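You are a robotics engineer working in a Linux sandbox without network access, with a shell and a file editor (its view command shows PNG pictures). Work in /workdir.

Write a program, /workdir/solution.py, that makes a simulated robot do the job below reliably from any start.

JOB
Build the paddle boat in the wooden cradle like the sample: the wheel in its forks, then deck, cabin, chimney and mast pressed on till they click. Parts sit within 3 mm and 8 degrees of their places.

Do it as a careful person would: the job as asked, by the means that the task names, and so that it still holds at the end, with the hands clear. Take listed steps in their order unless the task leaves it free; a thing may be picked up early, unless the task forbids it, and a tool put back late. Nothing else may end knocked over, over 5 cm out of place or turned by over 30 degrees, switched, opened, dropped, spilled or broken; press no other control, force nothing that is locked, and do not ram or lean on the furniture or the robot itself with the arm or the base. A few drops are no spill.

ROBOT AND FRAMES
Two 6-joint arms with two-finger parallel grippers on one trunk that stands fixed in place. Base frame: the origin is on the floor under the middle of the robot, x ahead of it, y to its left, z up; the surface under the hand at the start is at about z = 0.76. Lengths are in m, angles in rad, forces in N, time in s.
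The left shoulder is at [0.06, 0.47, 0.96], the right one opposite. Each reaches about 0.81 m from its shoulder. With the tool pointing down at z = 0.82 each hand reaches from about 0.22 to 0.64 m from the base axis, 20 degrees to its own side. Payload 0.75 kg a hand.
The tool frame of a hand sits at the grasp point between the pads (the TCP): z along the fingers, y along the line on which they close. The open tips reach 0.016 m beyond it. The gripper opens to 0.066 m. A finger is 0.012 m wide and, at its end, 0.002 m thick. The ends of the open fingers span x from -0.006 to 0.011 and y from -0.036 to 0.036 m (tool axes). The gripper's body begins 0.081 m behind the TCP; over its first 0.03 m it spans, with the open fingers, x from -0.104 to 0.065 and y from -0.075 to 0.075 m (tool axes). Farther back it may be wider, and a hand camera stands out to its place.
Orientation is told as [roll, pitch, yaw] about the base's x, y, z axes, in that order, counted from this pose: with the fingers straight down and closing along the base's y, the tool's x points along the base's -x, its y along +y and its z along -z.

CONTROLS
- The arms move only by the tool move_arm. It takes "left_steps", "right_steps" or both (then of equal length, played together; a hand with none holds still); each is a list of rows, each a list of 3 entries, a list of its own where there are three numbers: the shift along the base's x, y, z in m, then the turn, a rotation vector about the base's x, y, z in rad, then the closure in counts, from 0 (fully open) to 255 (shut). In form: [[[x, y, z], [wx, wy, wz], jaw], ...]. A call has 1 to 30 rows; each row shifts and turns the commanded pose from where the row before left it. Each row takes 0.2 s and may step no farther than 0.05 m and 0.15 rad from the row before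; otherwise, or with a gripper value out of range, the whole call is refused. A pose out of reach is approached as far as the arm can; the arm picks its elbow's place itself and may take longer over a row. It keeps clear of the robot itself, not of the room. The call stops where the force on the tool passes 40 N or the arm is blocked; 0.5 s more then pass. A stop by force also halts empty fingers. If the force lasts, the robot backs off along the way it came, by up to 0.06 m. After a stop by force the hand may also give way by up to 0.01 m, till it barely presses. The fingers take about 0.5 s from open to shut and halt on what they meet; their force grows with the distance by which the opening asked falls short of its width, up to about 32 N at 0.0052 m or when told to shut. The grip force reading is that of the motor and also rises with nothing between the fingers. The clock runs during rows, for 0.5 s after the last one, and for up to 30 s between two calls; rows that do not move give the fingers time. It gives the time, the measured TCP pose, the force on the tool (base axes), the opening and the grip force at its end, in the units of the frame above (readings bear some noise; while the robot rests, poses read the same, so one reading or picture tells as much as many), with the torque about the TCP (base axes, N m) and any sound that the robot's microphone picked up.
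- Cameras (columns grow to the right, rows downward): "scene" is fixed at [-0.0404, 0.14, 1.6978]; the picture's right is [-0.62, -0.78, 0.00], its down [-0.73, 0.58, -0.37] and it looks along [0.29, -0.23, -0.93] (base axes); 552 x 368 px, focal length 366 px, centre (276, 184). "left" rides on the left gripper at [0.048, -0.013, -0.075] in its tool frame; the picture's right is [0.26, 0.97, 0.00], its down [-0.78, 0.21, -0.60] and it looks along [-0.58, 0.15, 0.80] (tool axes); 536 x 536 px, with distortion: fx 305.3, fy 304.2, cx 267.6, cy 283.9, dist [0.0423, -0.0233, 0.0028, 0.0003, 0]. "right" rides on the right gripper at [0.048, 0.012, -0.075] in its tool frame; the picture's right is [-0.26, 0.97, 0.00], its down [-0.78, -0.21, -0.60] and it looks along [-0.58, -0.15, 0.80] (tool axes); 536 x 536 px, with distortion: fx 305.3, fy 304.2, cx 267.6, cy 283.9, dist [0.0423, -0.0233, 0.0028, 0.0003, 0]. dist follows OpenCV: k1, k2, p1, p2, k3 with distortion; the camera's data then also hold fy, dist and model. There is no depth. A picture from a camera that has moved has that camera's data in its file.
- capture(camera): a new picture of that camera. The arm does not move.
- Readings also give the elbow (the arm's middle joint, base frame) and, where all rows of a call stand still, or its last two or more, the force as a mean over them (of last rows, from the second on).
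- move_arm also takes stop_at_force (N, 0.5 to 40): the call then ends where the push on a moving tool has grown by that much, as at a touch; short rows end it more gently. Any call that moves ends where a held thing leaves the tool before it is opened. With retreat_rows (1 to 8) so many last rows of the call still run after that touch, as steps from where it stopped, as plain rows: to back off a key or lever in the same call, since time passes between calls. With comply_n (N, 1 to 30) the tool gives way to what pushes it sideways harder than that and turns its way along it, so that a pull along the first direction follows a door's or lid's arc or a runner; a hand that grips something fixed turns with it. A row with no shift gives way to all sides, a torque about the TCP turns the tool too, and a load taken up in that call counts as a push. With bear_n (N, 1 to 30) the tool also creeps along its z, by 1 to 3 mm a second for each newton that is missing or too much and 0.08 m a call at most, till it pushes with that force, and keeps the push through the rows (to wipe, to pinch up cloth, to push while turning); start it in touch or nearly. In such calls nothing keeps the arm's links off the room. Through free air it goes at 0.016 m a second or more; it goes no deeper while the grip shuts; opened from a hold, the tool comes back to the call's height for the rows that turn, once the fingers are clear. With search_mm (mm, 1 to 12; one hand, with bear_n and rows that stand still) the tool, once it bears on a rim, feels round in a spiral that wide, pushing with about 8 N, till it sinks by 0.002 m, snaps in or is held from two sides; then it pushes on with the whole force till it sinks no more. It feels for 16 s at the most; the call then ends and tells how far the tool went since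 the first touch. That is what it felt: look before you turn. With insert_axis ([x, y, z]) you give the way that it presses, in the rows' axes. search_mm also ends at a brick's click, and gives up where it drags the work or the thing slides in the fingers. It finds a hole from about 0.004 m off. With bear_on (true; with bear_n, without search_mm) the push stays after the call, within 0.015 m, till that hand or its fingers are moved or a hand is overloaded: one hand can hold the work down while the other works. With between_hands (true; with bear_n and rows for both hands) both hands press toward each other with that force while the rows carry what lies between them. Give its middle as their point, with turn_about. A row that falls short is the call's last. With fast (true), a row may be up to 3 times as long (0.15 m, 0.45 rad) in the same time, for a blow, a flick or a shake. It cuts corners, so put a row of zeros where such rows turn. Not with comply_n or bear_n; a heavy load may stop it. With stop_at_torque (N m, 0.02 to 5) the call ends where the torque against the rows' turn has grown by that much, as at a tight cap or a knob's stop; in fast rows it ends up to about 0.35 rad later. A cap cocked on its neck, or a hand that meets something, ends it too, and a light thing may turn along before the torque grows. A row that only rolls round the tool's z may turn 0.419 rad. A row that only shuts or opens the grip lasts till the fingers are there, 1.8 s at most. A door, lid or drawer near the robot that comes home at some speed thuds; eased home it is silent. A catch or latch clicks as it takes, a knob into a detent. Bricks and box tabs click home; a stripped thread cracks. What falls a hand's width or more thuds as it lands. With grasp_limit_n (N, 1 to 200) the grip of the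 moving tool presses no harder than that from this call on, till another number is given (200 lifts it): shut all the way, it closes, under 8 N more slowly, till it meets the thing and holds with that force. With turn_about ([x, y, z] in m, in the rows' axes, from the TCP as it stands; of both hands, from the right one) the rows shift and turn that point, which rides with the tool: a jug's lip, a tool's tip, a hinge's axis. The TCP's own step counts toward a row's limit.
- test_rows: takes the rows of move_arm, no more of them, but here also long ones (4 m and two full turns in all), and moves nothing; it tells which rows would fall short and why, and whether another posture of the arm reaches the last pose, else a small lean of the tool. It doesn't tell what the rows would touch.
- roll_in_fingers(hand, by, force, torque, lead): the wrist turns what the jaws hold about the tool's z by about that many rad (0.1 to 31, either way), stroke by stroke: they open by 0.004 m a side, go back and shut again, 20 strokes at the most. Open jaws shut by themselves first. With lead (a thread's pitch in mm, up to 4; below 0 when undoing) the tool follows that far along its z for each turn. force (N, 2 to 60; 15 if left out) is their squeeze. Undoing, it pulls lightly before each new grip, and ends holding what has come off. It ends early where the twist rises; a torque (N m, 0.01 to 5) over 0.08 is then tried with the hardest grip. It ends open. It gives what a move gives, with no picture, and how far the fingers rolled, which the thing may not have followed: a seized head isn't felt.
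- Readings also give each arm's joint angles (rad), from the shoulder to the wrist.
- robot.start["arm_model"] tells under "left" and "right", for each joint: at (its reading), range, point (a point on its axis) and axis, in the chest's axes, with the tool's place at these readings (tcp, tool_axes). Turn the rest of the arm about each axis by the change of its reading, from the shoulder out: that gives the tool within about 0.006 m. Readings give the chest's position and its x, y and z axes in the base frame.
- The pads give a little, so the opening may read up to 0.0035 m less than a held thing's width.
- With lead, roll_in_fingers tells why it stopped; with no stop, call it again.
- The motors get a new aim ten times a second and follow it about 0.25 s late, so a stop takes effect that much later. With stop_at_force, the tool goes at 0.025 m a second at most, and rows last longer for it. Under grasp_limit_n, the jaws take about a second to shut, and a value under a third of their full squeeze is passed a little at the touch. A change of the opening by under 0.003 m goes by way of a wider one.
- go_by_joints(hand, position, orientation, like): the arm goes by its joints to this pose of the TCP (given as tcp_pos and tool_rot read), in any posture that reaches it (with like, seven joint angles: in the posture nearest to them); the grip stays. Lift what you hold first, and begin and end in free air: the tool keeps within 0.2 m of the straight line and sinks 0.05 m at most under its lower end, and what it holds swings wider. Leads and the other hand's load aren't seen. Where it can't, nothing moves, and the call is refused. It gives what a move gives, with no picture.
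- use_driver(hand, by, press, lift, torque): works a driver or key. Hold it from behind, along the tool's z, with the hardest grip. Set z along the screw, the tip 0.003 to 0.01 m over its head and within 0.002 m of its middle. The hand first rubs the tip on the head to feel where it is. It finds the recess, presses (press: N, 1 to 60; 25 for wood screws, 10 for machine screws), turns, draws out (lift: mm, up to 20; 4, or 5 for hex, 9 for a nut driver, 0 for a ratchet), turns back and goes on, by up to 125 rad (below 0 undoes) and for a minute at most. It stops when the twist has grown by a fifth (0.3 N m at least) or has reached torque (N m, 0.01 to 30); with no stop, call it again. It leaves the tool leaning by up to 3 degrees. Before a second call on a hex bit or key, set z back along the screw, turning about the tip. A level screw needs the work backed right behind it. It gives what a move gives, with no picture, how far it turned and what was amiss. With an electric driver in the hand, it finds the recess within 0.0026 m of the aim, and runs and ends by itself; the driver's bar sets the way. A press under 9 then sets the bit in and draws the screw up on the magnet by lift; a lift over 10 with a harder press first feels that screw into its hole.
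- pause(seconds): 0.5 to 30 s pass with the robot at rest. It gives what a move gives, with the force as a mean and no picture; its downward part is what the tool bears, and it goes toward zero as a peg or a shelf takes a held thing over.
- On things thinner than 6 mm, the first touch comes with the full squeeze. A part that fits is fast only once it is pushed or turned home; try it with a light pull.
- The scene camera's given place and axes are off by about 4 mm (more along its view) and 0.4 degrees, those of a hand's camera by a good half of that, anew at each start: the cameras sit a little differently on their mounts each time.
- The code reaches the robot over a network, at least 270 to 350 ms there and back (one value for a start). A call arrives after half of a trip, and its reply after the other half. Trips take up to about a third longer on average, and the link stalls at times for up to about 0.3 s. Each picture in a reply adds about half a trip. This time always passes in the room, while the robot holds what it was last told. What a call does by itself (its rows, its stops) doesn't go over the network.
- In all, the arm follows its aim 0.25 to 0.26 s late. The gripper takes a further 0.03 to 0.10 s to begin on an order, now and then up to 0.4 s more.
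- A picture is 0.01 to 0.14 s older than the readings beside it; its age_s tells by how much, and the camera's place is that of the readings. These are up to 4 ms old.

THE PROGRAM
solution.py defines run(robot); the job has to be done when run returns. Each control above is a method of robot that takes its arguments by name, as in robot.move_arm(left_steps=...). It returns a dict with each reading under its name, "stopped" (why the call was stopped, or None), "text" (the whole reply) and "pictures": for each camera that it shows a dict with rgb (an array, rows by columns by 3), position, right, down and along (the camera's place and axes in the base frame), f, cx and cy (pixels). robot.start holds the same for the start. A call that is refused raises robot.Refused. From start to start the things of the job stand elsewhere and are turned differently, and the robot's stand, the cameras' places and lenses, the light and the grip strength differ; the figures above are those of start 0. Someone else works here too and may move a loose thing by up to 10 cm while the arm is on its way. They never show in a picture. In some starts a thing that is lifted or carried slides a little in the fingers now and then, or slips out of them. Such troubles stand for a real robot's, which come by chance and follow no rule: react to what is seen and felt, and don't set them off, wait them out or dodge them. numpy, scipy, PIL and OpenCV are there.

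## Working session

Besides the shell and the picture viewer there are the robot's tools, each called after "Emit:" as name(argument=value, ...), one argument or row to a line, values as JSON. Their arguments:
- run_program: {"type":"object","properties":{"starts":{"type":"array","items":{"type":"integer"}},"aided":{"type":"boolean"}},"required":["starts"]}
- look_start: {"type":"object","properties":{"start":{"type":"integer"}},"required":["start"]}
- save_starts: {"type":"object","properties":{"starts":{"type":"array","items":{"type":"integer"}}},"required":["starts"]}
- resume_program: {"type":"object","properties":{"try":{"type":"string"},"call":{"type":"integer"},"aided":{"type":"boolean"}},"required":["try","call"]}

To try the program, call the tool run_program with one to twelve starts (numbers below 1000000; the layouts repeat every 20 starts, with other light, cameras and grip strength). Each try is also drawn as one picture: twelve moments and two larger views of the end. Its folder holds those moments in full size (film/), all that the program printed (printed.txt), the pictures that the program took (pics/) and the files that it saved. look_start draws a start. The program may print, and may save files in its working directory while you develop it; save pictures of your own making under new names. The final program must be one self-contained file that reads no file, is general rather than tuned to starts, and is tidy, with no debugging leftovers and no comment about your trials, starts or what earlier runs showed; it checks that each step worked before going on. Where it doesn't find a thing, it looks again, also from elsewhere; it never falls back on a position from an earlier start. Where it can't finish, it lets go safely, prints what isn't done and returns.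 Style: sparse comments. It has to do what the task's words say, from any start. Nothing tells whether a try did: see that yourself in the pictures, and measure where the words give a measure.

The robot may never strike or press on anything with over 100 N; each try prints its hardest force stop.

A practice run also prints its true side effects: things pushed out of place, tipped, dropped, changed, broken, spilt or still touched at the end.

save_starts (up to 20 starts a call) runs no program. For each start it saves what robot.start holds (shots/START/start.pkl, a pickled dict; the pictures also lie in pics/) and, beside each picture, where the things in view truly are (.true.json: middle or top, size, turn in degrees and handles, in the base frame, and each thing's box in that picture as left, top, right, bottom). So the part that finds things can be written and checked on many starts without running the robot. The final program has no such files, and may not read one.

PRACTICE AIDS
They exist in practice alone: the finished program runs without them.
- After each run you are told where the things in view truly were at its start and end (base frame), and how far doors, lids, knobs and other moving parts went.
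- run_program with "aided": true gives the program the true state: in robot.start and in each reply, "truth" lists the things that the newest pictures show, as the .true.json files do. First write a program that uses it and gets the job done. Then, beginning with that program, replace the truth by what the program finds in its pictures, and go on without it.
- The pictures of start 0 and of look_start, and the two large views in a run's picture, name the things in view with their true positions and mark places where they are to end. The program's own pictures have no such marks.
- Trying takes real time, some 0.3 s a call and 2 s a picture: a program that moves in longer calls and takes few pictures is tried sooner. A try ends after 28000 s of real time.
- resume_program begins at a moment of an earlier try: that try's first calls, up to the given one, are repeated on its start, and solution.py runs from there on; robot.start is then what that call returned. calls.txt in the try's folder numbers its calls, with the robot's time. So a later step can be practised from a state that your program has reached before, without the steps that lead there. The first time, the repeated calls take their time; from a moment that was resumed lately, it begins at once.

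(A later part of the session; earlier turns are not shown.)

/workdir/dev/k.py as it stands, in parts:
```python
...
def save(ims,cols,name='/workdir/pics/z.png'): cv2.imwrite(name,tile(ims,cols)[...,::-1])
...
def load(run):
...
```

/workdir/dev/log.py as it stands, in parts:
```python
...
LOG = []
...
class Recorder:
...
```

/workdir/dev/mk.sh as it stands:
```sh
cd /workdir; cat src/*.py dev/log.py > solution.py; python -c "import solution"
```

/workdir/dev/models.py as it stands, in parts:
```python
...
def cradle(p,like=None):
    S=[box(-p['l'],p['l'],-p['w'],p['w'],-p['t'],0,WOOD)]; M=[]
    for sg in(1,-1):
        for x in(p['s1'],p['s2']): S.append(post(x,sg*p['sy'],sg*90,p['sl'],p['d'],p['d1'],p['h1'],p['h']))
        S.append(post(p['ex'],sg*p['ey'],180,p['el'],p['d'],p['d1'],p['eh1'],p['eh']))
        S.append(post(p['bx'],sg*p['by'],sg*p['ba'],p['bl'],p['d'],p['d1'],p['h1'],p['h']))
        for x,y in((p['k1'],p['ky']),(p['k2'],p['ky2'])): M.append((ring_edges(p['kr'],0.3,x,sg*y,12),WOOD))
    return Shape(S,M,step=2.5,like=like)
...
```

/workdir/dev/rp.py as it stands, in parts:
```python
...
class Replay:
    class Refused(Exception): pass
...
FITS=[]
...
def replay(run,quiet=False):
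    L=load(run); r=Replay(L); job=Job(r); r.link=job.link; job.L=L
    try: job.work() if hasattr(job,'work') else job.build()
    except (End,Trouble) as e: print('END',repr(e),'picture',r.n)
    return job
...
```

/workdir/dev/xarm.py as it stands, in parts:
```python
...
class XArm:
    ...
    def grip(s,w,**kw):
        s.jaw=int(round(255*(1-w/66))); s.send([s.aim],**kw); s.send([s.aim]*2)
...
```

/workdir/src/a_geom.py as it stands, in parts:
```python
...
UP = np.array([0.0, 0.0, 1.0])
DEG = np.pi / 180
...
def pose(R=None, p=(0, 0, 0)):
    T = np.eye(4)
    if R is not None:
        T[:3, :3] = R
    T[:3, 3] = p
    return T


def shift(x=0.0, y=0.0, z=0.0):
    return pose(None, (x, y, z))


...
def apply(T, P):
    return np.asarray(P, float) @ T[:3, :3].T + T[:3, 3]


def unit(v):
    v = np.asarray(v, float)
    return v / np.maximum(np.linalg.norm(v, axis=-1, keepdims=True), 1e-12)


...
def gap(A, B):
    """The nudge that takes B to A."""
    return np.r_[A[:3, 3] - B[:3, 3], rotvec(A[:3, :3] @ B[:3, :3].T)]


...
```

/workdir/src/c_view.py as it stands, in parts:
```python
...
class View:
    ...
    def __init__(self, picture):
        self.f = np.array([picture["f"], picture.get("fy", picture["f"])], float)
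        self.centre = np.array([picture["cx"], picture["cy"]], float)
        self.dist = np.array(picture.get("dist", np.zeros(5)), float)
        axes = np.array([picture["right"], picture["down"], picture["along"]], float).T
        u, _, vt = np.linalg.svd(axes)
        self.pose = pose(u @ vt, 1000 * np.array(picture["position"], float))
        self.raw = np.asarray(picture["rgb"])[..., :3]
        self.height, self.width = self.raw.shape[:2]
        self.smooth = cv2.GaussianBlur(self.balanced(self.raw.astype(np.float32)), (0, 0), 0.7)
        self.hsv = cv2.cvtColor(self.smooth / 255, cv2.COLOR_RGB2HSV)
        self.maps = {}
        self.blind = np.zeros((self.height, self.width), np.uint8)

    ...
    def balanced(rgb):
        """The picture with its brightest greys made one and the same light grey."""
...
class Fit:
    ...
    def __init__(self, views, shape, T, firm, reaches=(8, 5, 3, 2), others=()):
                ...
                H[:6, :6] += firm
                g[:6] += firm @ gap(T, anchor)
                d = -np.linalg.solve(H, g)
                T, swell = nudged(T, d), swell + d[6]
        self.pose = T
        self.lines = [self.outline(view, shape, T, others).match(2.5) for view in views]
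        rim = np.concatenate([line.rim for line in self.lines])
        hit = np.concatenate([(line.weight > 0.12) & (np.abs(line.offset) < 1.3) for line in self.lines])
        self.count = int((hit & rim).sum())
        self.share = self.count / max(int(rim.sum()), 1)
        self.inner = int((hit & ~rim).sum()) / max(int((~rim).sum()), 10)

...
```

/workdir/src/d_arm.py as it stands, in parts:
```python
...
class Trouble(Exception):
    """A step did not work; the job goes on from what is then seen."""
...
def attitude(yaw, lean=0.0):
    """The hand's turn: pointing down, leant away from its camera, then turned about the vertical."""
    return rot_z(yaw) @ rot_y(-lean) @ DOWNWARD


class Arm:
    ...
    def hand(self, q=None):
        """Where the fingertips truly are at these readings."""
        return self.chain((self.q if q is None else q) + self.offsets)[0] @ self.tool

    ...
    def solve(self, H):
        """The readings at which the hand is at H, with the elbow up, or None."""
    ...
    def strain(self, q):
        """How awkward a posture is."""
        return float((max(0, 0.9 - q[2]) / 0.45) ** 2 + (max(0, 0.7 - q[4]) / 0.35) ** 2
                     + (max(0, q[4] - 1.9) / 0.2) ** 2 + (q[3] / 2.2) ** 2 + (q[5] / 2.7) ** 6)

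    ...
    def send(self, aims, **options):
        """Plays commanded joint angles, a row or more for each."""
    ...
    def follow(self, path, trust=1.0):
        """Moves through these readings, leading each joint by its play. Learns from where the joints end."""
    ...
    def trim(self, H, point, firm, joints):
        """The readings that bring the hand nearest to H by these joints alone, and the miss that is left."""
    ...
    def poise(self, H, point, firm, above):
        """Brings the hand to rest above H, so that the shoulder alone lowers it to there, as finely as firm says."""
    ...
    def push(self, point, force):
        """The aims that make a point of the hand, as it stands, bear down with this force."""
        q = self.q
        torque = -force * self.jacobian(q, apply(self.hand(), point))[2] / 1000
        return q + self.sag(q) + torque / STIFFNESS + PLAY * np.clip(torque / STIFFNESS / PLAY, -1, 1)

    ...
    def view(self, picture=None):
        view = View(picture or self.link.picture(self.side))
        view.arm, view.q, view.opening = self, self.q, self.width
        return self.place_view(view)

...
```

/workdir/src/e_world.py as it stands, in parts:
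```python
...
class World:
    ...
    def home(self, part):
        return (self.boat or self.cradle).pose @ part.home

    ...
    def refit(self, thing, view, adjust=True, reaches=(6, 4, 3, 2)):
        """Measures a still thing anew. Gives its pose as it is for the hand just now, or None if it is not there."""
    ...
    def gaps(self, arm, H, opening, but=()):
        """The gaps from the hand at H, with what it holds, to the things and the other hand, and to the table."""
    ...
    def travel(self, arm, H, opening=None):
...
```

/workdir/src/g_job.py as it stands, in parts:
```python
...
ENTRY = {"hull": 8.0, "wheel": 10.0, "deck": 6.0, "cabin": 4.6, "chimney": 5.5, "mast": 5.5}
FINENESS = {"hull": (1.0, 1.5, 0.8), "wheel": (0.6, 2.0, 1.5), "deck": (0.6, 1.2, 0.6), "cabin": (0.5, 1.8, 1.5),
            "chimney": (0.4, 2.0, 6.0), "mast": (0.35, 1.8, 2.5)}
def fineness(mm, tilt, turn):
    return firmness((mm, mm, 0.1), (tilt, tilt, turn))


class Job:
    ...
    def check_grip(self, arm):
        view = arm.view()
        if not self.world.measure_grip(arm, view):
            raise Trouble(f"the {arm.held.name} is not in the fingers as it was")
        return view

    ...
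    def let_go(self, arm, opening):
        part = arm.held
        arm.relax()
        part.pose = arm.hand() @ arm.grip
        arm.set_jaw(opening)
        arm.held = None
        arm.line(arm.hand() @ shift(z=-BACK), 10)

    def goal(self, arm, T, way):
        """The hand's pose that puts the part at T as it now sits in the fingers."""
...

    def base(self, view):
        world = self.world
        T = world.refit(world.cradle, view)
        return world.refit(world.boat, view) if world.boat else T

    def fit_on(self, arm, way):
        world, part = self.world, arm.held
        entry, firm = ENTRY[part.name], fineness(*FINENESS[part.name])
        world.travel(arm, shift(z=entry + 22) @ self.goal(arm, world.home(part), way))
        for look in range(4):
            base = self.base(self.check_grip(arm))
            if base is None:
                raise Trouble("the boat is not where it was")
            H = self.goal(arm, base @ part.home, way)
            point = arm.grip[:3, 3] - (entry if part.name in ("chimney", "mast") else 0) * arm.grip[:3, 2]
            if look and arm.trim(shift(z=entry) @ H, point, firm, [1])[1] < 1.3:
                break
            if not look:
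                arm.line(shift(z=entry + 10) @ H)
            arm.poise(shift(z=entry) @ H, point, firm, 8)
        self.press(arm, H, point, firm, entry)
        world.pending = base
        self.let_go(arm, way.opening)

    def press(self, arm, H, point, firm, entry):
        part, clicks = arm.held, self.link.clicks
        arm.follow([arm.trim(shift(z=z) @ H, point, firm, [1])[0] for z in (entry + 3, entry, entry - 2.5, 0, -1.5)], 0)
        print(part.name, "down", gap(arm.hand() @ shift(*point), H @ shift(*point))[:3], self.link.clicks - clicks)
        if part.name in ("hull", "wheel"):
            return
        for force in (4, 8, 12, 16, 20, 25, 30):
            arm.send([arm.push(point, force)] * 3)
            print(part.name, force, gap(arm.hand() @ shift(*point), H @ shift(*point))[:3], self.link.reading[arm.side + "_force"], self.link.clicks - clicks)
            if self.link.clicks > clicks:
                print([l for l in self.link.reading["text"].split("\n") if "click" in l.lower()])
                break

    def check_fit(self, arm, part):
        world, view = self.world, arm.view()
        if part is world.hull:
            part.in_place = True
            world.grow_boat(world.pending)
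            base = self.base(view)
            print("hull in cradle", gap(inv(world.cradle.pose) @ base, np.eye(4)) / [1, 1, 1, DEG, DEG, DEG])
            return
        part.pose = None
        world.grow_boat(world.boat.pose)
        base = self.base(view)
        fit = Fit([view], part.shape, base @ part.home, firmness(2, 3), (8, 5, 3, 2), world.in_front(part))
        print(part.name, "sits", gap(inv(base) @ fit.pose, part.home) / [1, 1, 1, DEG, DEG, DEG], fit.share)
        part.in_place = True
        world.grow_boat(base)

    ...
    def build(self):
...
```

View /workdir/pics/z.png

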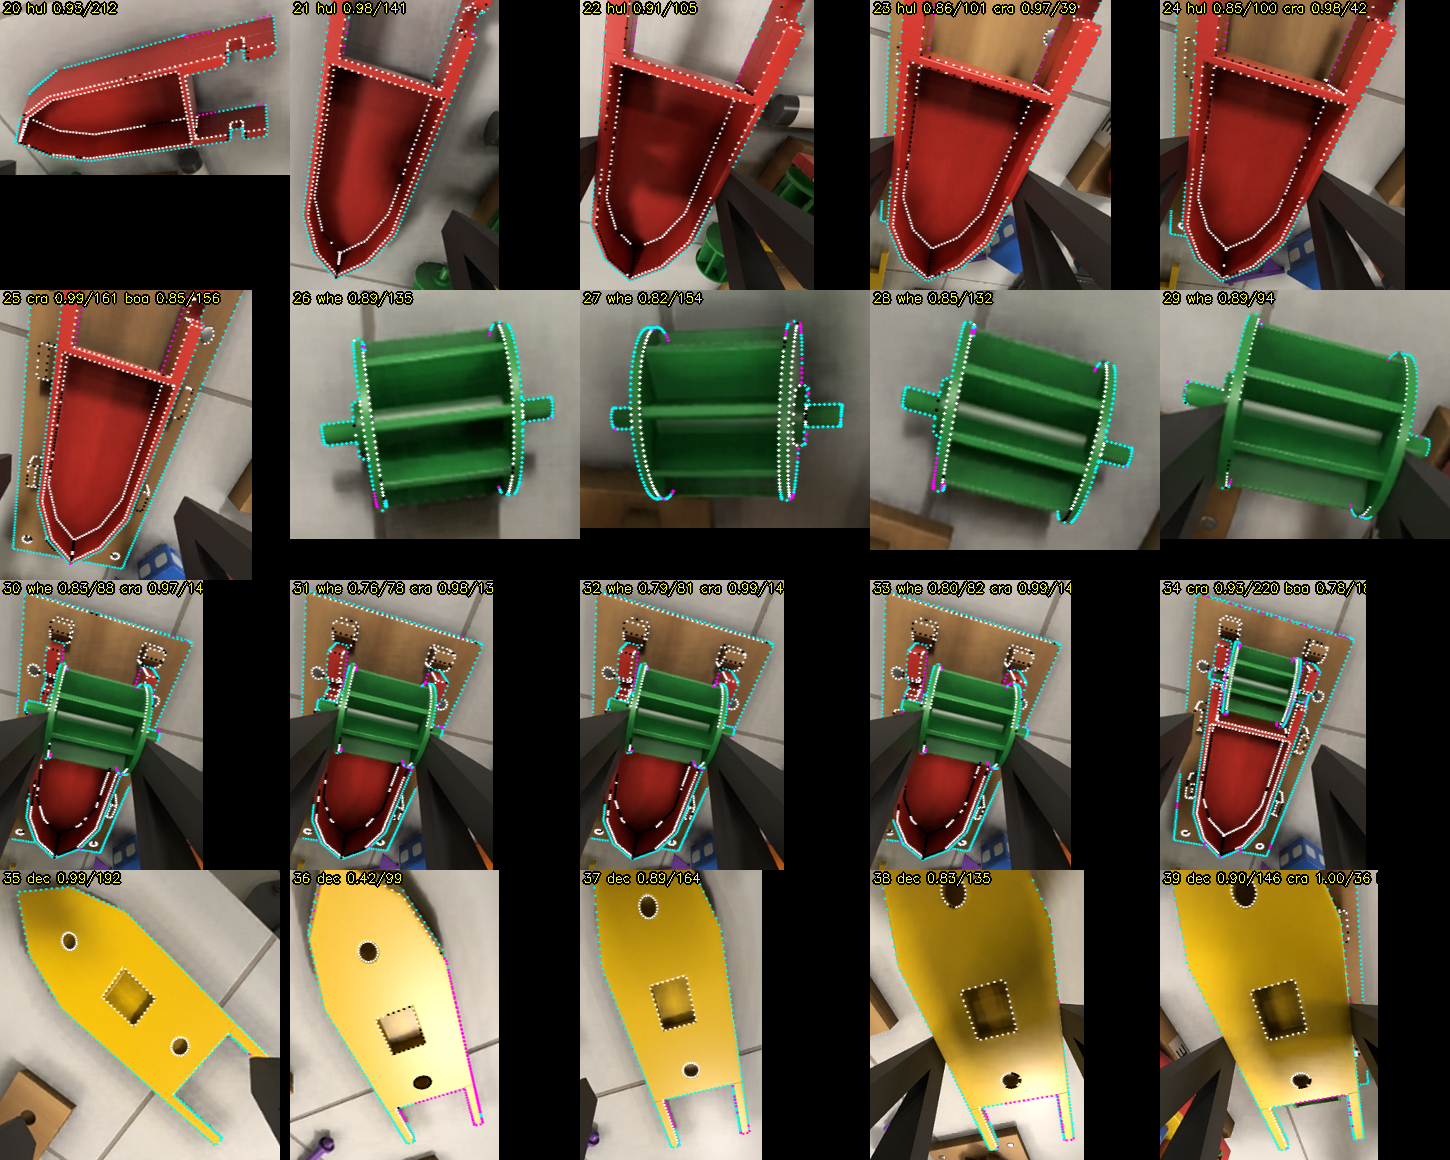

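```bash
cd /workdir/dev; python - <<'E'
from rp import *
job=replay('009_start8')
f=[f for f in FITS if f.views[0].n==36 and f.caller=='refit'][0]; v=f.views[0]; l=f.lines[0]
for k in np.flatnonzero(l.rim)[::14]:
    a,b=(l.uv[k]+s*2.5*l.normal[k] for s in(-1,1)); a=a.round().astype(int); b=b.round().astype(int)
    print(v.raw[a[1],a[0]],v.hsv[a[1],a[0]],v.raw[b[1],b[0]],v.hsv[b[1],b[0]],round(l.weight[k],2))
E
```

```text
hull left left True 0.7
hull down [-1.15  2.1   0.72] 0
hull in cradle [-0.28 -0.96 -0.73 -0.37  0.11  0.1 ]
wheel left left True 0.0
wheel down [-1.48  1.99  2.19] 0
wheel sits [ 0.82 -1.08 -1.29 -0.17 -0.01  0.2 ] 0.7972027972027972
deck right right True 0.1
END Trouble('the boat is not where it was') picture 39
[255 255 180] [67.6   0.24  0.93] [213 204 193] [274.33   0.01   0.76] 0.0
[255 255 191] [67.85  0.2   0.92] [209 197 188] [307.07   0.02   0.74] 0.0
[255 234 142] [50.8   0.39  0.89] [183 173 164] [332.02   0.02   0.65] 0.0
[124 101  59] [41.12  0.47  0.44] [51 41 19] [42.42  0.6   0.18] 0.0
[255 255 187] [70.16  0.22  0.94] [210 199 188] [357.27   0.02   0.75] 0.0
[255 255 190] [69.48  0.2   0.93] [209 197 185] [4.08 0.02 0.74] 0.0
[251 202  64] [46.5   0.72  0.87] [98 85 60] [42.77  0.31  0.38] 0.75
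[255 210  77] [46.82  0.66  0.9 ] [190 182 169] [47.1   0.02  0.67] 0.86
[255 217  97] [48.2   0.57  0.9 ] [194 183 169] [35.85  0.05  0.69] 0.81
[255 223 107] [49.96  0.52  0.9 ] [204 194 179] [34.85  0.04  0.73] 0.71
[255 252 183] [67.3   0.22  0.92] [234 223 211] [296.12   0.01   0.83] 0.0
[232 197  97] [47.4   0.54  0.78] [198 190 176] [47.22  0.01  0.71] 0.88
[255 225 107] [50.7   0.53  0.9 ] [202 194 180] [47.19  0.01  0.72] 0.73
[252 217 109] [48.72  0.52  0.84] [240 227 212] [18.35  0.02  0.85] 0.89
[255 253 169] [65.8   0.29  0.93] [220 209 198] [331.52   0.01   0.78] 0.0
[255 249 161] [62.18  0.31  0.91] [208 197 185] [18.54  0.02  0.74] 0.0
[255 248 160] [61.99  0.31  0.91] [228 217 203] [25.31  0.02  0.81] 0.0
```

```bash
cd /workdir; python - <<'E'
s=open('src/c_view.py').read()
s=s.replace("""        self.smooth = cv2.GaussianBlur(self.balanced(self.raw.astype(np.float32)), (0, 0), 0.7)
        self.hsv = cv2.cvtColor(self.smooth / 255, cv2.COLOR_RGB2HSV)
""","""        rgb, burnt = self.balanced(self.raw.astype(np.float32)), self.raw > 251
        self.smooth = cv2.GaussianBlur(np.where(burnt, rgb.max(2, keepdims=True), rgb), (0, 0), 0.7)
        self.hsv = cv2.cvtColor(self.smooth / 255, cv2.COLOR_RGB2HSV)
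        self.hsv[..., 1] *= 1 + 0.6 * burnt.sum(2)
""")
s=s.replace("        self.count = int((hit & rim).sum())\n        self.share = self.count / max(int(rim.sum()), 1)","        self.count, self.expected = int((hit & rim).sum()), int(rim.sum())\n        self.share = self.count / max(self.expected, 1)")
open('src/c_view.py','w').write(s)
s=open('src/g_job.py').read()
a=s.index("    def base("); b=s.index("    def check_fit(")
s=s[:a]+'''    def base(self, view):
        """The pose of the boat, or of the empty cradle, as the view shows it; None if too little of it is seen."""
        world = self.world
        T = world.refit(world.cradle, view)
        return world.refit(world.boat, view) if world.boat else T

    def look_past(self, arm, H):
        """Measures the boat from beside the place, where a long part in the hand does not hide it."""
        world = self.world
        across = world.cradle.pose[:3, 1]
        beside = [shift(*(40 * UP + side * 62 * across)) @ H for side in (1, -1)]
        beside = [B for B in beside if arm.solve(B) is not None and world.gaps(arm, B, arm.width)[0] > 12]
        for B in sorted(beside, key=lambda B: arm.strain(arm.solve(B)) - world.gaps(arm, B, arm.width)[0] / 30):
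            world.travel(arm, B)
            if self.base(self.check_grip(arm)) is not None:
                return

    def fit_on(self, arm, way):
        world, part = self.world, arm.held
        entry, firm = ENTRY[part.name], fineness(*FINENESS[part.name])
        long = part in (world.hull, world.deck)
        if long:
            self.look_past(arm, self.goal(arm, world.home(part), way))
        world.travel(arm, shift(z=entry + 16) @ self.goal(arm, world.home(part), way))
        for look in range(4):
            base = self.base(self.check_grip(arm))
            if base is None and not long:
                raise Trouble("the boat is not where it was")
            base = (world.boat or world.cradle).pose if base is None else base
            H = self.goal(arm, base @ part.home, way)
            point = arm.grip[:3, 3] - (entry if part.name in ("chimney", "mast") else 0) * arm.grip[:3, 2]
            print("  look", round(arm.trim(shift(z=entry) @ H, point, firm, [1])[1], 1), len(LOG))
            if look and arm.trim(shift(z=entry) @ H, point, firm, [1])[1] < 1.5:
                break
            arm.poise(shift(z=entry) @ H, point, firm, 8)
        self.press(arm, H, point, firm, entry)
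        world.pending = base
        self.let_go(arm, way.opening)

    def press(self, arm, H, point, firm, entry):
        part, clicks = arm.held, self.link.clicks
        path = [arm.trim(shift(z=entry + z) @ H, point, firm, [1])[0] for z in (4, 1, -1.5)]
        path += [arm.trim(shift(z=z) @ H, point, firm, [1, 3, 4, 5])[0] for z in np.linspace(entry - 3, -1.5, 3)]
        arm.follow(path, 0)
        print(part.name, "down", gap(arm.hand() @ shift(*point), H @ shift(*point))[:3], self.link.clicks - clicks)
        if part.name in ("hull", "wheel"):
            return
        for force in (4, 8, 12, 16, 20, 25, 30):
            arm.send([arm.push(point, force)] * 3)
            print(part.name, force, gap(arm.hand() @ shift(*point), H @ shift(*point))[:3], self.link.reading[arm.side + "_force"], self.link.clicks - clicks)
            if self.link.clicks > clicks:
                print([l for l in self.link.reading["text"].split("\\n") if "click" in l.lower()])
                break

'''+s[b:]
open('src/g_job.py','w').write(s)
E
echo "LOG=[]" >> dev/k.py; sh dev/mk.sh
```

```text
(no output)
```

Emit:
run_program(
  starts=[8],
)

```text
start 8: the program ran to its end; ended at 289 s after 130 calls; force stops 0; side effects: none; picture: runs/010_start8/film.png
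truly, at the start (base frame, m): red hull middle [0.462, 0.225, 0.774], turned -179.0 degrees; green paddle wheel middle [0.377, 0.148, 0.779], turned -85.0 degrees; yellow deck middle [0.259, -0.205, 0.766], turned -93.0 degrees; blue cabin middle [0.403, -0.074, 0.778], turned 151.0 degrees; orange chimney middle [0.46, -0.062, 0.782], turned 66.0 degrees; purple mast middle [0.36, -0.127, 0.764], turned 119.0 degrees; glued sample boat middle [0.452, 0.076, 0.817], turned -90.0 degrees; marker pen middle [0.505, 0.1, 0.769], turned -78.0 degrees; kitchen scale tare button middle [0.469, -0.255, 0.779], slid to -0.0 (shut 0.0, open 0.002); olive towel middle [0.645, 0.199, 0.781]; kitchen scale middle [0.555, -0.2, 0.769], turned -90.0 degrees; power bank middle [0.734, 0.229, 0.768], turned -90.0 degrees; sealer timer middle [0.677, -0.117, 0.79], turned to -51.4 degrees (shut -120.0, open 120.0)
truly, at the end (base frame, m): red hull middle [0.326, 0.015, 0.784], turned -90.0 degrees; green paddle wheel middle [0.327, 0.078, 0.791], turned -90.0 degrees; yellow deck middle [0.326, 0.015, 0.799], turned -90.0 degrees; blue cabin middle [0.403, -0.074, 0.778], turned 151.0 degrees; orange chimney middle [0.46, -0.062, 0.782], turned 66.0 degrees; purple mast middle [0.36, -0.127, 0.764], turned 119.0 degrees; glued sample boat middle [0.452, 0.076, 0.817], turned -90.0 degrees; marker pen middle [0.505, 0.1, 0.769], turned -78.0 degrees; kitchen scale tare button middle [0.469, -0.255, 0.779], slid to -0.0 (shut 0.0, open 0.002); kitchen scale middle [0.555, -0.2, 0.769], turned -90.0 degrees; olive towel middle [0.645, 0.199, 0.781]; sealer timer middle [0.677, -0.117, 0.79], turned to -51.4 degrees (shut -120.0, open 120.0)
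truly, parts that move: kitchen scale tare button slides from 0 (shut) to 2 (open) mm: -0 at the start, -0 to -0 on the way, -0 at the end; sealer timer turns from -120 (shut) to 120 (open) degrees: -51.4 at the start, -51.4 to -51.4 on the way, -51.4 at the end; sealer arm turns from -20 (shut) to 0 (open) degrees: -20 at the start, -20 to -20 on the way, -20 at the end
hull left left True 0.7
  look 5.0 59
  look 0.9 63
hull down [-1.    0.82 -0.61] 0
hull in cradle [-0.56 -1.1  -0.39 -0.49  0.13  0.02]
wheel left left True 0.0
  look 4.9 84
  look 2.0 87
  look 1.3 92
wheel down [ 0.84 -0.75  1.14] 0
wheel sits [ 0.63  1.02 -1.37  0.45 -0.06  0.19] 0.8028169014084507
deck right right True 0.1
  look 8.3 114
  look 1.3 118
deck down [1.07 0.79 2.78] 0
deck 4 [0.86 0.4  1.95] [-4.4, -9.3, 1.3] 0
deck 8 [0.86 0.4  1.95] [2.6, 4.9, 6.3] 0
deck 12 [0.66 0.04 1.97] [-5.6, -10.7, 8.6] 0
deck 16 [0.66 0.03 1.99] [-7.4, -11.3, 11.1] 0
deck 20 [ 0.46 -0.33  1.98] [2.5, 4.6, 16.6] 0
deck 25 [0.74 0.17 2.55] [2.9, 4.6, 17.6] 0
deck 30 [0.66 0.03 1.99] [-3.4, -6.4, 18.6] 0
Traceback (most recent call last):
  File "solution.py", line 1970, in run
    _run(Recorder(robot))
    ~~~~^^^^^^^^^^^^^^^^^
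  File "solution.py", line 1937, in run
    Job(robot).build()
    ~~~~~~~~~~~~~~~~^^
  File "solution.py", line 1931, in build
    self.carry_out(part, Planner(world, part).plan())
    ~~~~~~~~~~~~~~^^^^^^^^^^^^^^^^^^^^^^^^^^^^^^^^^^^
  File "solution.py", line 1916, in carry_out
    self.check_fit(plan.end.arm, part)
    ~~~~~~~~~~~~~~^^^^^^^^^^^^^^^^^^^^
  File "solution.py", line 1904, in check_fit
    fit = Fit([view], part.shape, base @ part.home, firmness(2, 3), (8, 5, 3, 2), world.in_front(part))
                                  ~~~~~^~~~~~~~~~~
ValueError: matmul: Input operand 0 does not have enough dimensions (has 0, gufunc core with signature (n?,k),(k,m?)->(n?,m?) requires 1)
calls 130 pictures 41 real 178 cpu 38
```

```bash
cd /workdir; sed -n 116,130p runs/010_start8/calls.txt | tr '\n' ';'; cat > solution.py <<'E'
def run(robot):
    r = robot.start
    print(r['right_tcp_pos'], r['right_force'], r['right_gripper_width'])
    still = [[[0, 0, 0], [0, 0, 0], 255]]
    for k in range(12):
        r = robot.move_arm(right_steps=[[[0, 0, -0.0025], [0, 0, 0], 255]] + still * 3)
        print(k, r['right_tcp_pos'], r['right_force'], r.get('right_mean force'), r['right_gripper_width'], r['stopped'], [l for l in r['text'].split('\n') if not l.startswith(('left', 'right', 'chest', 't:'))])
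        if r['stopped']:
            break
E
```

```text
116 267.3 s move_arm;117 269.4 s move_arm;118 269.7 s capture;119 272.3 s move_arm;120 273.7 s move_arm;121 275.1 s move_arm;122 276.6 s move_arm;123 278.0 s move_arm;124 279.4 s move_arm;125 280.9 s move_arm;126 282.4 s move_arm;127 283.6 s move_arm;128 285.6 s move_arm;129 287.9 s move_arm;130 288.2 s capture;
```

Emit:
resume_program(
  try="010_start8",
  call=123,
)

```text
start 8: the program ran to its end; ended at 290 s after 10 calls; force stops 1, the hardest at 44 N; side effects: boat hull is still touched; boat deck is still touched; picture: runs/011_start8/film.png
truly, at the start (base frame, m): red hull middle [0.462, 0.225, 0.774], turned -179.0 degrees; green paddle wheel middle [0.377, 0.148, 0.779], turned -85.0 degrees; yellow deck middle [0.259, -0.205, 0.766], turned -93.0 degrees; blue cabin middle [0.403, -0.074, 0.778], turned 151.0 degrees; orange chimney middle [0.46, -0.062, 0.782], turned 66.0 degrees; purple mast middle [0.36, -0.127, 0.764], turned 119.0 degrees; glued sample boat middle [0.452, 0.076, 0.817], turned -90.0 degrees; marker pen middle [0.505, 0.1, 0.769], turned -78.0 degrees; kitchen scale tare button middle [0.469, -0.255, 0.779], slid to -0.0 (shut 0.0, open 0.002); olive towel middle [0.645, 0.199, 0.781]; kitchen scale middle [0.555, -0.2, 0.769], turned -90.0 degrees; power bank middle [0.734, 0.229, 0.768], turned -90.0 degrees; sealer timer middle [0.677, -0.117, 0.79], turned to -51.4 degrees (shut -120.0, open 120.0)
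truly, at the end (base frame, m): red hull middle [0.326, 0.015, 0.784], turned -90.0 degrees; green paddle wheel middle [0.326, 0.079, 0.791], turned -90.0 degrees; yellow deck middle [0.326, 0.015, 0.798], turned -90.0 degrees; blue cabin middle [0.403, -0.074, 0.778], turned 151.0 degrees; orange chimney middle [0.46, -0.062, 0.782], turned 66.0 degrees; purple mast middle [0.36, -0.127, 0.764], turned 119.0 degrees; glued sample boat middle [0.452, 0.076, 0.817], turned -90.0 degrees; marker pen middle [0.505, 0.1, 0.769], turned -78.0 degrees; kitchen scale tare button middle [0.469, -0.255, 0.779], slid to -0.0 (shut 0.0, open 0.002); kitchen scale middle [0.555, -0.2, 0.769], turned -90.0 degrees; olive towel middle [0.645, 0.199, 0.781]; sealer timer middle [0.677, -0.117, 0.79], turned to -51.4 degrees (shut -120.0, open 120.0)
truly, parts that move: kitchen scale tare button slides from 0 (shut) to 2 (open) mm: -0 at the start, -0 to -0 on the way, -0 at the end; sealer timer turns from -120 (shut) to 120 (open) degrees: -51.4 at the start, -51.4 to -51.4 on the way, -51.4 at the end; sealer arm turns from -20 (shut) to 0 (open) degrees: -20 at the start, -20 to -20 on the way, -20 at the end
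[0.3309, 0.0137, 0.8115] [-5.1, -12.2, 11.7] 0.053
0 [0.3309, 0.0136, 0.8115] [0.4, 0.7, 16.2] [0.11, 0.19, 15.55] 0.053 None []
1 [0.331, 0.0137, 0.8114] [-0.4, 0.9, 18.4] [0.17, 0.82, 18.0] 0.053 None []
2 [0.3312, 0.0137, 0.8114] [-0.5, -0.5, 21.6] [-0.16, -0.66, 20.76] 0.053 None []
3 [0.3314, 0.0138, 0.8113] [-1.0, -3.4, 23.0] [-1.03, -2.74, 22.38] 0.053 None []
4 [0.3318, 0.0137, 0.8114] [-2.6, -5.1, 25.9] [-2.86, -5.35, 24.75] 0.053 None []
5 [0.3321, 0.0138, 0.8112] [1.1, 1.7, 30.0] [1.46, 2.1, 29.8] 0.053 None []
6 [0.3322, 0.0138, 0.8112] [-1.4, -1.4, 31.7] [-0.79, -1.52, 31.14] 0.053 None []
7 [0.3322, 0.0139, 0.8111] [-1.8, -3.9, 34.9] [-2.13, -3.53, 34.24] 0.053 None []
8 [0.3322, 0.0139, 0.8111] [-3.8, -6.2, 36.1] [-3.38, -5.88, 35.87] 0.053 None []
9 [0.3317, 0.014, 0.8111] [5.1, 11.4, 5.9] [-4.48, -8.84, 38.29] 0.053 stopped in row 4 (right hand): the force on the tool passed its limit at 44 N (the readings are from after the stop); the commanded pose is now the measured one ['heard: pop', 'stops so far: 1, the hardest at 44 N', 'stopped in row 4 (right hand): the force on the tool passed its limit at 44 N (the readings are from after the stop); the commanded pose is now the measured one']
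```

```bash
cd /workdir; ls runs/011_start8/film; python -c "
import cv2
im=cv2.imread('runs/011_start8/film.png'); print(im.shape)"; cat runs/011_start8/calls.txt | tail -3
```

```text
00_0s.png
01_20s.png
02_38s.png
03_48s.png
04_71s.png
05_103s.png
06_132s.png
07_159s.png
08_187s.png
09_210s.png
10_250s.png
11_290s.png
(1000, 1280, 3)
131 286.5 s move_arm
132 288.1 s move_arm
133 289.8 s move_arm
```

View /workdir/runs/011_start8/film.png

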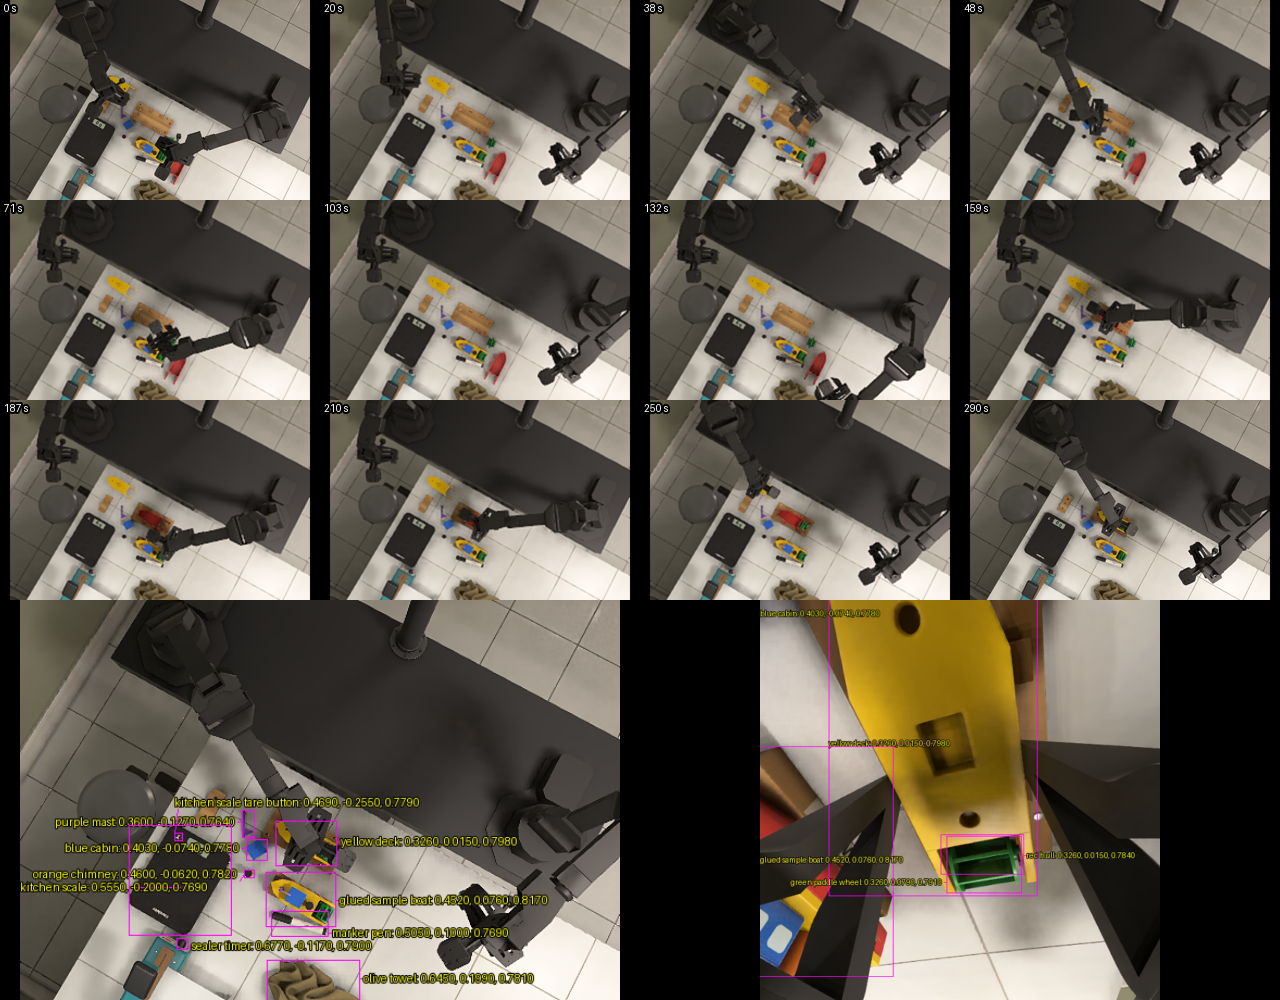

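```bash
cd /workdir; cat > dev/resume.py <<'E'


# ---- dev: resume with state
import glob as _glob, os as _os, pickle as _pk
class Handoff(BaseException): pass
class Hybrid:
    def __init__(self, robot, run, n, stop):
        d = '/workdir/runs/' + run; L = _pk.load(open(d + '/log.pkl', 'rb'))
        self._files = [f for f in sorted(_glob.glob(d + '/pics/*.png'), key=lambda f: int(_os.path.basename(f).split('_')[0])) if not _os.path.basename(f).startswith('000')]
        self._r, self.start, self.Refused, self._log, self._i, self._stop = robot, L['start'], robot.Refused, L['log'][:n], 0, stop
    def __getattr__(self, name):
        def f(**k):
            if self._i >= len(self._log):
                if self._stop:
                    self._stop = False; raise Handoff()
                return getattr(self._r, name)(**k)
            n, kk, r = self._log[self._i]; self._i += 1
            assert n == name, (self._i, n, name)
            if isinstance(r, str): raise self.Refused(r)
            if name == 'capture': r['pictures'][k['camera']]['rgb'] = np.ascontiguousarray(cv2.imread(self._files.pop(0))[..., ::-1])
            return r
        return f
def resumed(robot, run, n, stop=True):
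    import io, contextlib
    job = Job(Recorder(Hybrid(robot, run, n, stop)))
    try:
        with contextlib.redirect_stdout(io.StringIO()) if stop else contextlib.nullcontext():
            job.work() if hasattr(job, 'work') else job.build()
    except Handoff:
        pass
    return job
def heard(r): return [l for l in r['text'].split('\n') if not l.startswith(('left', 'right', 'chest', 't:', 'stop', 'truth'))]
E
cat > /tmp/x5.py <<'E'
def run(robot):
    job = resumed(robot, '010_start8', 120); W = job.world; left, right = job.arms
    target = apply(W.boat.pose, (0, 0, 28))
    best = []
    for turn, lean, far in itertools.product(range(-180, 180, 15), (20, 30, 40, 45), (170, 200, 230)):
        R = attitude(turn * DEG, lean * DEG); ray = left.mount[:3, :3] @ unit([0, -0.3, 1])
        H = pose(R, target - R @ (left.mount[:3, 3] + ray * far)); q = left.solve(H)
        if q is None: continue
        g = W.gaps(left, H, 66)
        if g[0] > 15 and g[1] > 15: best.append((-abs((R @ ray)[0]) + far / 600, H, turn, lean, far))
    _, H, *info = min(best, key=lambda t: t[0]); print(info)
    W.travel(left, H, 66); v = left.view()
    still = [[[0, 0, 0], [0, 0, 0], 255]]
    r = robot.move_arm(right_steps=[[[0, 0, -0.010], [0, 0, 0], 255]] + still * 3)
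    for k in range(14):
        r = robot.move_arm(right_steps=[[[0, 0, -0.0025], [0, 0, 0], 255]] + still * 3)
        print(k, r['right_tcp_pos'], r.get('right_mean force'), r['right_gripper_width'], heard(r), [(t['centre'][2], t['tilt']) for t in r['truth'] if 'deck' in t['name']])
        if k in (0, 6) or heard(r): robot.capture(camera='left')
        if r['stopped']: break
    job.link.reading = r; right.aim = right.q
    job.let_go(right, 66); robot.capture(camera='left')
E
cat src/*.py dev/log.py dev/resume.py /tmp/x5.py > solution.py
```

```text
(no output)
```

Emit:
resume_program(
  try="010_start8",
  call=120,
  aided=true,
)

```text
start 8: the program crashed; ended at 269 s after 0 calls; force stops 0; side effects: boat deck is still touched; picture: runs/012_start8/film.png
truly, at the start (base frame, m): red hull middle [0.462, 0.225, 0.774], turned -179.0 degrees; green paddle wheel middle [0.377, 0.148, 0.779], turned -85.0 degrees; yellow deck middle [0.259, -0.205, 0.766], turned -93.0 degrees; blue cabin middle [0.403, -0.074, 0.778], turned 151.0 degrees; orange chimney middle [0.46, -0.062, 0.782], turned 66.0 degrees; purple mast middle [0.36, -0.127, 0.764], turned 119.0 degrees; glued sample boat middle [0.452, 0.076, 0.817], turned -90.0 degrees; marker pen middle [0.505, 0.1, 0.769], turned -78.0 degrees; kitchen scale tare button middle [0.469, -0.255, 0.779], slid to -0.0 (shut 0.0, open 0.002); olive towel middle [0.645, 0.199, 0.781]; kitchen scale middle [0.555, -0.2, 0.769], turned -90.0 degrees; power bank middle [0.734, 0.229, 0.768], turned -90.0 degrees; sealer timer middle [0.677, -0.117, 0.79], turned to -51.4 degrees (shut -120.0, open 120.0)
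truly, at the end (base frame, m): red hull middle [0.325, 0.015, 0.784], turned -90.0 degrees; green paddle wheel middle [0.325, 0.079, 0.791], turned -90.0 degrees; yellow deck middle [0.325, 0.015, 0.798], turned -90.0 degrees; blue cabin middle [0.403, -0.074, 0.778], turned 151.0 degrees; orange chimney middle [0.46, -0.062, 0.782], turned 66.0 degrees; purple mast middle [0.36, -0.127, 0.764], turned 119.0 degrees; glued sample boat middle [0.452, 0.076, 0.817], turned -90.0 degrees; marker pen middle [0.505, 0.1, 0.769], turned -78.0 degrees; kitchen scale tare button middle [0.469, -0.255, 0.779], slid to -0.0 (shut 0.0, open 0.002); kitchen scale middle [0.555, -0.2, 0.769], turned -90.0 degrees; olive towel middle [0.645, 0.199, 0.781]; sealer timer middle [0.677, -0.117, 0.79], turned to -51.4 degrees (shut -120.0, open 120.0)
truly, parts that move: kitchen scale tare button slides from 0 (shut) to 2 (open) mm: -0 at the start, -0 to -0 on the way, -0 at the end; sealer timer turns from -120 (shut) to 120 (open) degrees: -51.4 at the start, -51.4 to -51.4 on the way, -51.4 at the end; sealer arm turns from -20 (shut) to 0 (open) degrees: -20 at the start, -20 to -20 on the way, -20 at the end
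[0, 45, 200]
Traceback (most recent call last):
  File "solution.py", line 2020, in run
    W.travel(left, H, 66); v = left.view()
    ~~~~~~~~^^^^^^^^^^^^^
  File "solution.py", line 1449, in travel
    raise Trouble("there is no free way for the hand")
<run_path>.Trouble: there is no free way for the hand
```

```bash
cd /workdir; python - <<'E'
s=open('/tmp/x5.py').read()
s=s.replace("""    _, H, *info = min(best, key=lambda t: t[0]); print(info)
    W.travel(left, H, 66); v = left.view()""","""    for _, H, *info in sorted(best, key=lambda t: t[0]):
        try: W.travel(left, H, 66); break
        except Trouble: pass
    print(info); v = left.view()""")
open('/tmp/x5.py','w').write(s)
E
cat src/*.py dev/log.py dev/resume.py /tmp/x5.py > solution.py
```

```text
(no output)
```

Emit:
resume_program(
  try="010_start8",
  call=120,
  aided=true,
)

```text
start 8: the program ran to its end; ended at 333 s after 21 calls; force stops 1, the hardest at 48 N; side effects: none; picture: runs/013_start8/film.png
truly, at the start (base frame, m): red hull middle [0.462, 0.225, 0.774], turned -179.0 degrees; green paddle wheel middle [0.377, 0.148, 0.779], turned -85.0 degrees; yellow deck middle [0.259, -0.205, 0.766], turned -93.0 degrees; blue cabin middle [0.403, -0.074, 0.778], turned 151.0 degrees; orange chimney middle [0.46, -0.062, 0.782], turned 66.0 degrees; purple mast middle [0.36, -0.127, 0.764], turned 119.0 degrees; glued sample boat middle [0.452, 0.076, 0.817], turned -90.0 degrees; marker pen middle [0.505, 0.1, 0.769], turned -78.0 degrees; kitchen scale tare button middle [0.469, -0.255, 0.779], slid to -0.0 (shut 0.0, open 0.002); olive towel middle [0.645, 0.199, 0.781]; kitchen scale middle [0.555, -0.2, 0.769], turned -90.0 degrees; power bank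 middle [0.734, 0.229, 0.768], turned -90.0 degrees; sealer timer middle [0.677, -0.117, 0.79], turned to -51.4 degrees (shut -120.0, open 120.0)
truly, at the end (base frame, m): red hull middle [0.326, 0.015, 0.784], turned -90.0 degrees; green paddle wheel middle [0.326, 0.079, 0.791], turned -90.0 degrees; yellow deck middle [0.326, 0.015, 0.799], turned -90.0 degrees; blue cabin middle [0.403, -0.074, 0.778], turned 151.0 degrees; orange chimney middle [0.46, -0.062, 0.782], turned 66.0 degrees; purple mast middle [0.36, -0.127, 0.764], turned 119.0 degrees; glued sample boat middle [0.452, 0.076, 0.817], turned -90.0 degrees; marker pen middle [0.505, 0.1, 0.769], turned -78.0 degrees; kitchen scale tare button middle [0.469, -0.255, 0.779], slid to -0.0 (shut 0.0, open 0.002); kitchen scale middle [0.555, -0.2, 0.769], turned -90.0 degrees; olive towel middle [0.645, 0.199, 0.781]; sealer timer middle [0.677, -0.117, 0.79], turned to -51.4 degrees (shut -120.0, open 120.0)
truly, parts that move: kitchen scale tare button slides from 0 (shut) to 2 (open) mm: -0 at the start, -0 to -0 on the way, -0 at the end; sealer timer turns from -120 (shut) to 120 (open) degrees: -51.4 at the start, -51.4 to -51.4 on the way, -51.4 at the end
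[0, 45, 230]
0 [0.332, 0.0141, 0.8114] [0.47, 1.08, 16.96] 0.053 [] [(0.797, 0)]
1 [0.332, 0.0142, 0.8114] [0.04, -0.76, 18.44] 0.053 [] [(0.797, 0)]
2 [0.3321, 0.0143, 0.8113] [-0.92, -2.65, 20.05] 0.053 [] [(0.797, 0)]
3 [0.3322, 0.0142, 0.8112] [-1.71, -4.01, 23.01] 0.053 [] [(0.797, 0)]
4 [0.3322, 0.0142, 0.8111] [-2.2, -3.43, 24.75] 0.053 [] [(0.797, 0)]
5 [0.3323, 0.0143, 0.8111] [-3.32, -6.39, 27.43] 0.053 [] [(0.797, 0)]
6 [0.3323, 0.0143, 0.811] [-4.62, -8.81, 29.28] 0.053 [] [(0.797, 0)]
7 [0.3324, 0.0144, 0.811] [-6.21, -11.17, 32.23] 0.053 [] [(0.797, 0)]
8 [0.3323, 0.0144, 0.8109] [-4.62, -9.43, 34.68] 0.053 [] [(0.797, 0)]
9 [0.3324, 0.0144, 0.8109] [-5.91, -11.52, 37.28] 0.053 [] [(0.797, 0)]
10 [0.3319, 0.0145, 0.8111] None 0.053 ['heard: pop'] [(0.798, 0)]
```

```bash
cd /workdir/dev; python - <<'E'
from k import *
L=load('010_start8')
for i,(n,k,r) in enumerate(L['log']):
    x=[l for l in r['text'].split('\n') if not l.startswith(('left','right','chest','t:'))]
    if n=='move_arm' and x: print(i+1,x,[a for a in r if not a.startswith(('left','right','chest'))])
fs=sorted(glob.glob('../runs/013_start8/pics/*left.png')); print(fs)
ims=[cv2.imread(f)[...,::-1] for f in fs[-5:]]
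save([cv2.resize(im[110:260,110:410],None,fx=2.4,fy=2.4,interpolation=cv2.INTER_CUBIC) for im in ims]+[cv2.resize(ims[0],(360,360))],2)
E
```

```text
119 ['heard: snap'] ['stopped', 'text', 't', 'heard', 'pictures']
121 ['heard: pop'] ['stopped', 'text', 't', 'heard', 'pictures']
['../runs/013_start8/pics/154_left.png', '../runs/013_start8/pics/157_left.png', '../runs/013_start8/pics/164_left.png', '../runs/013_start8/pics/170_left.png', '../runs/013_start8/pics/174_left.png']
```

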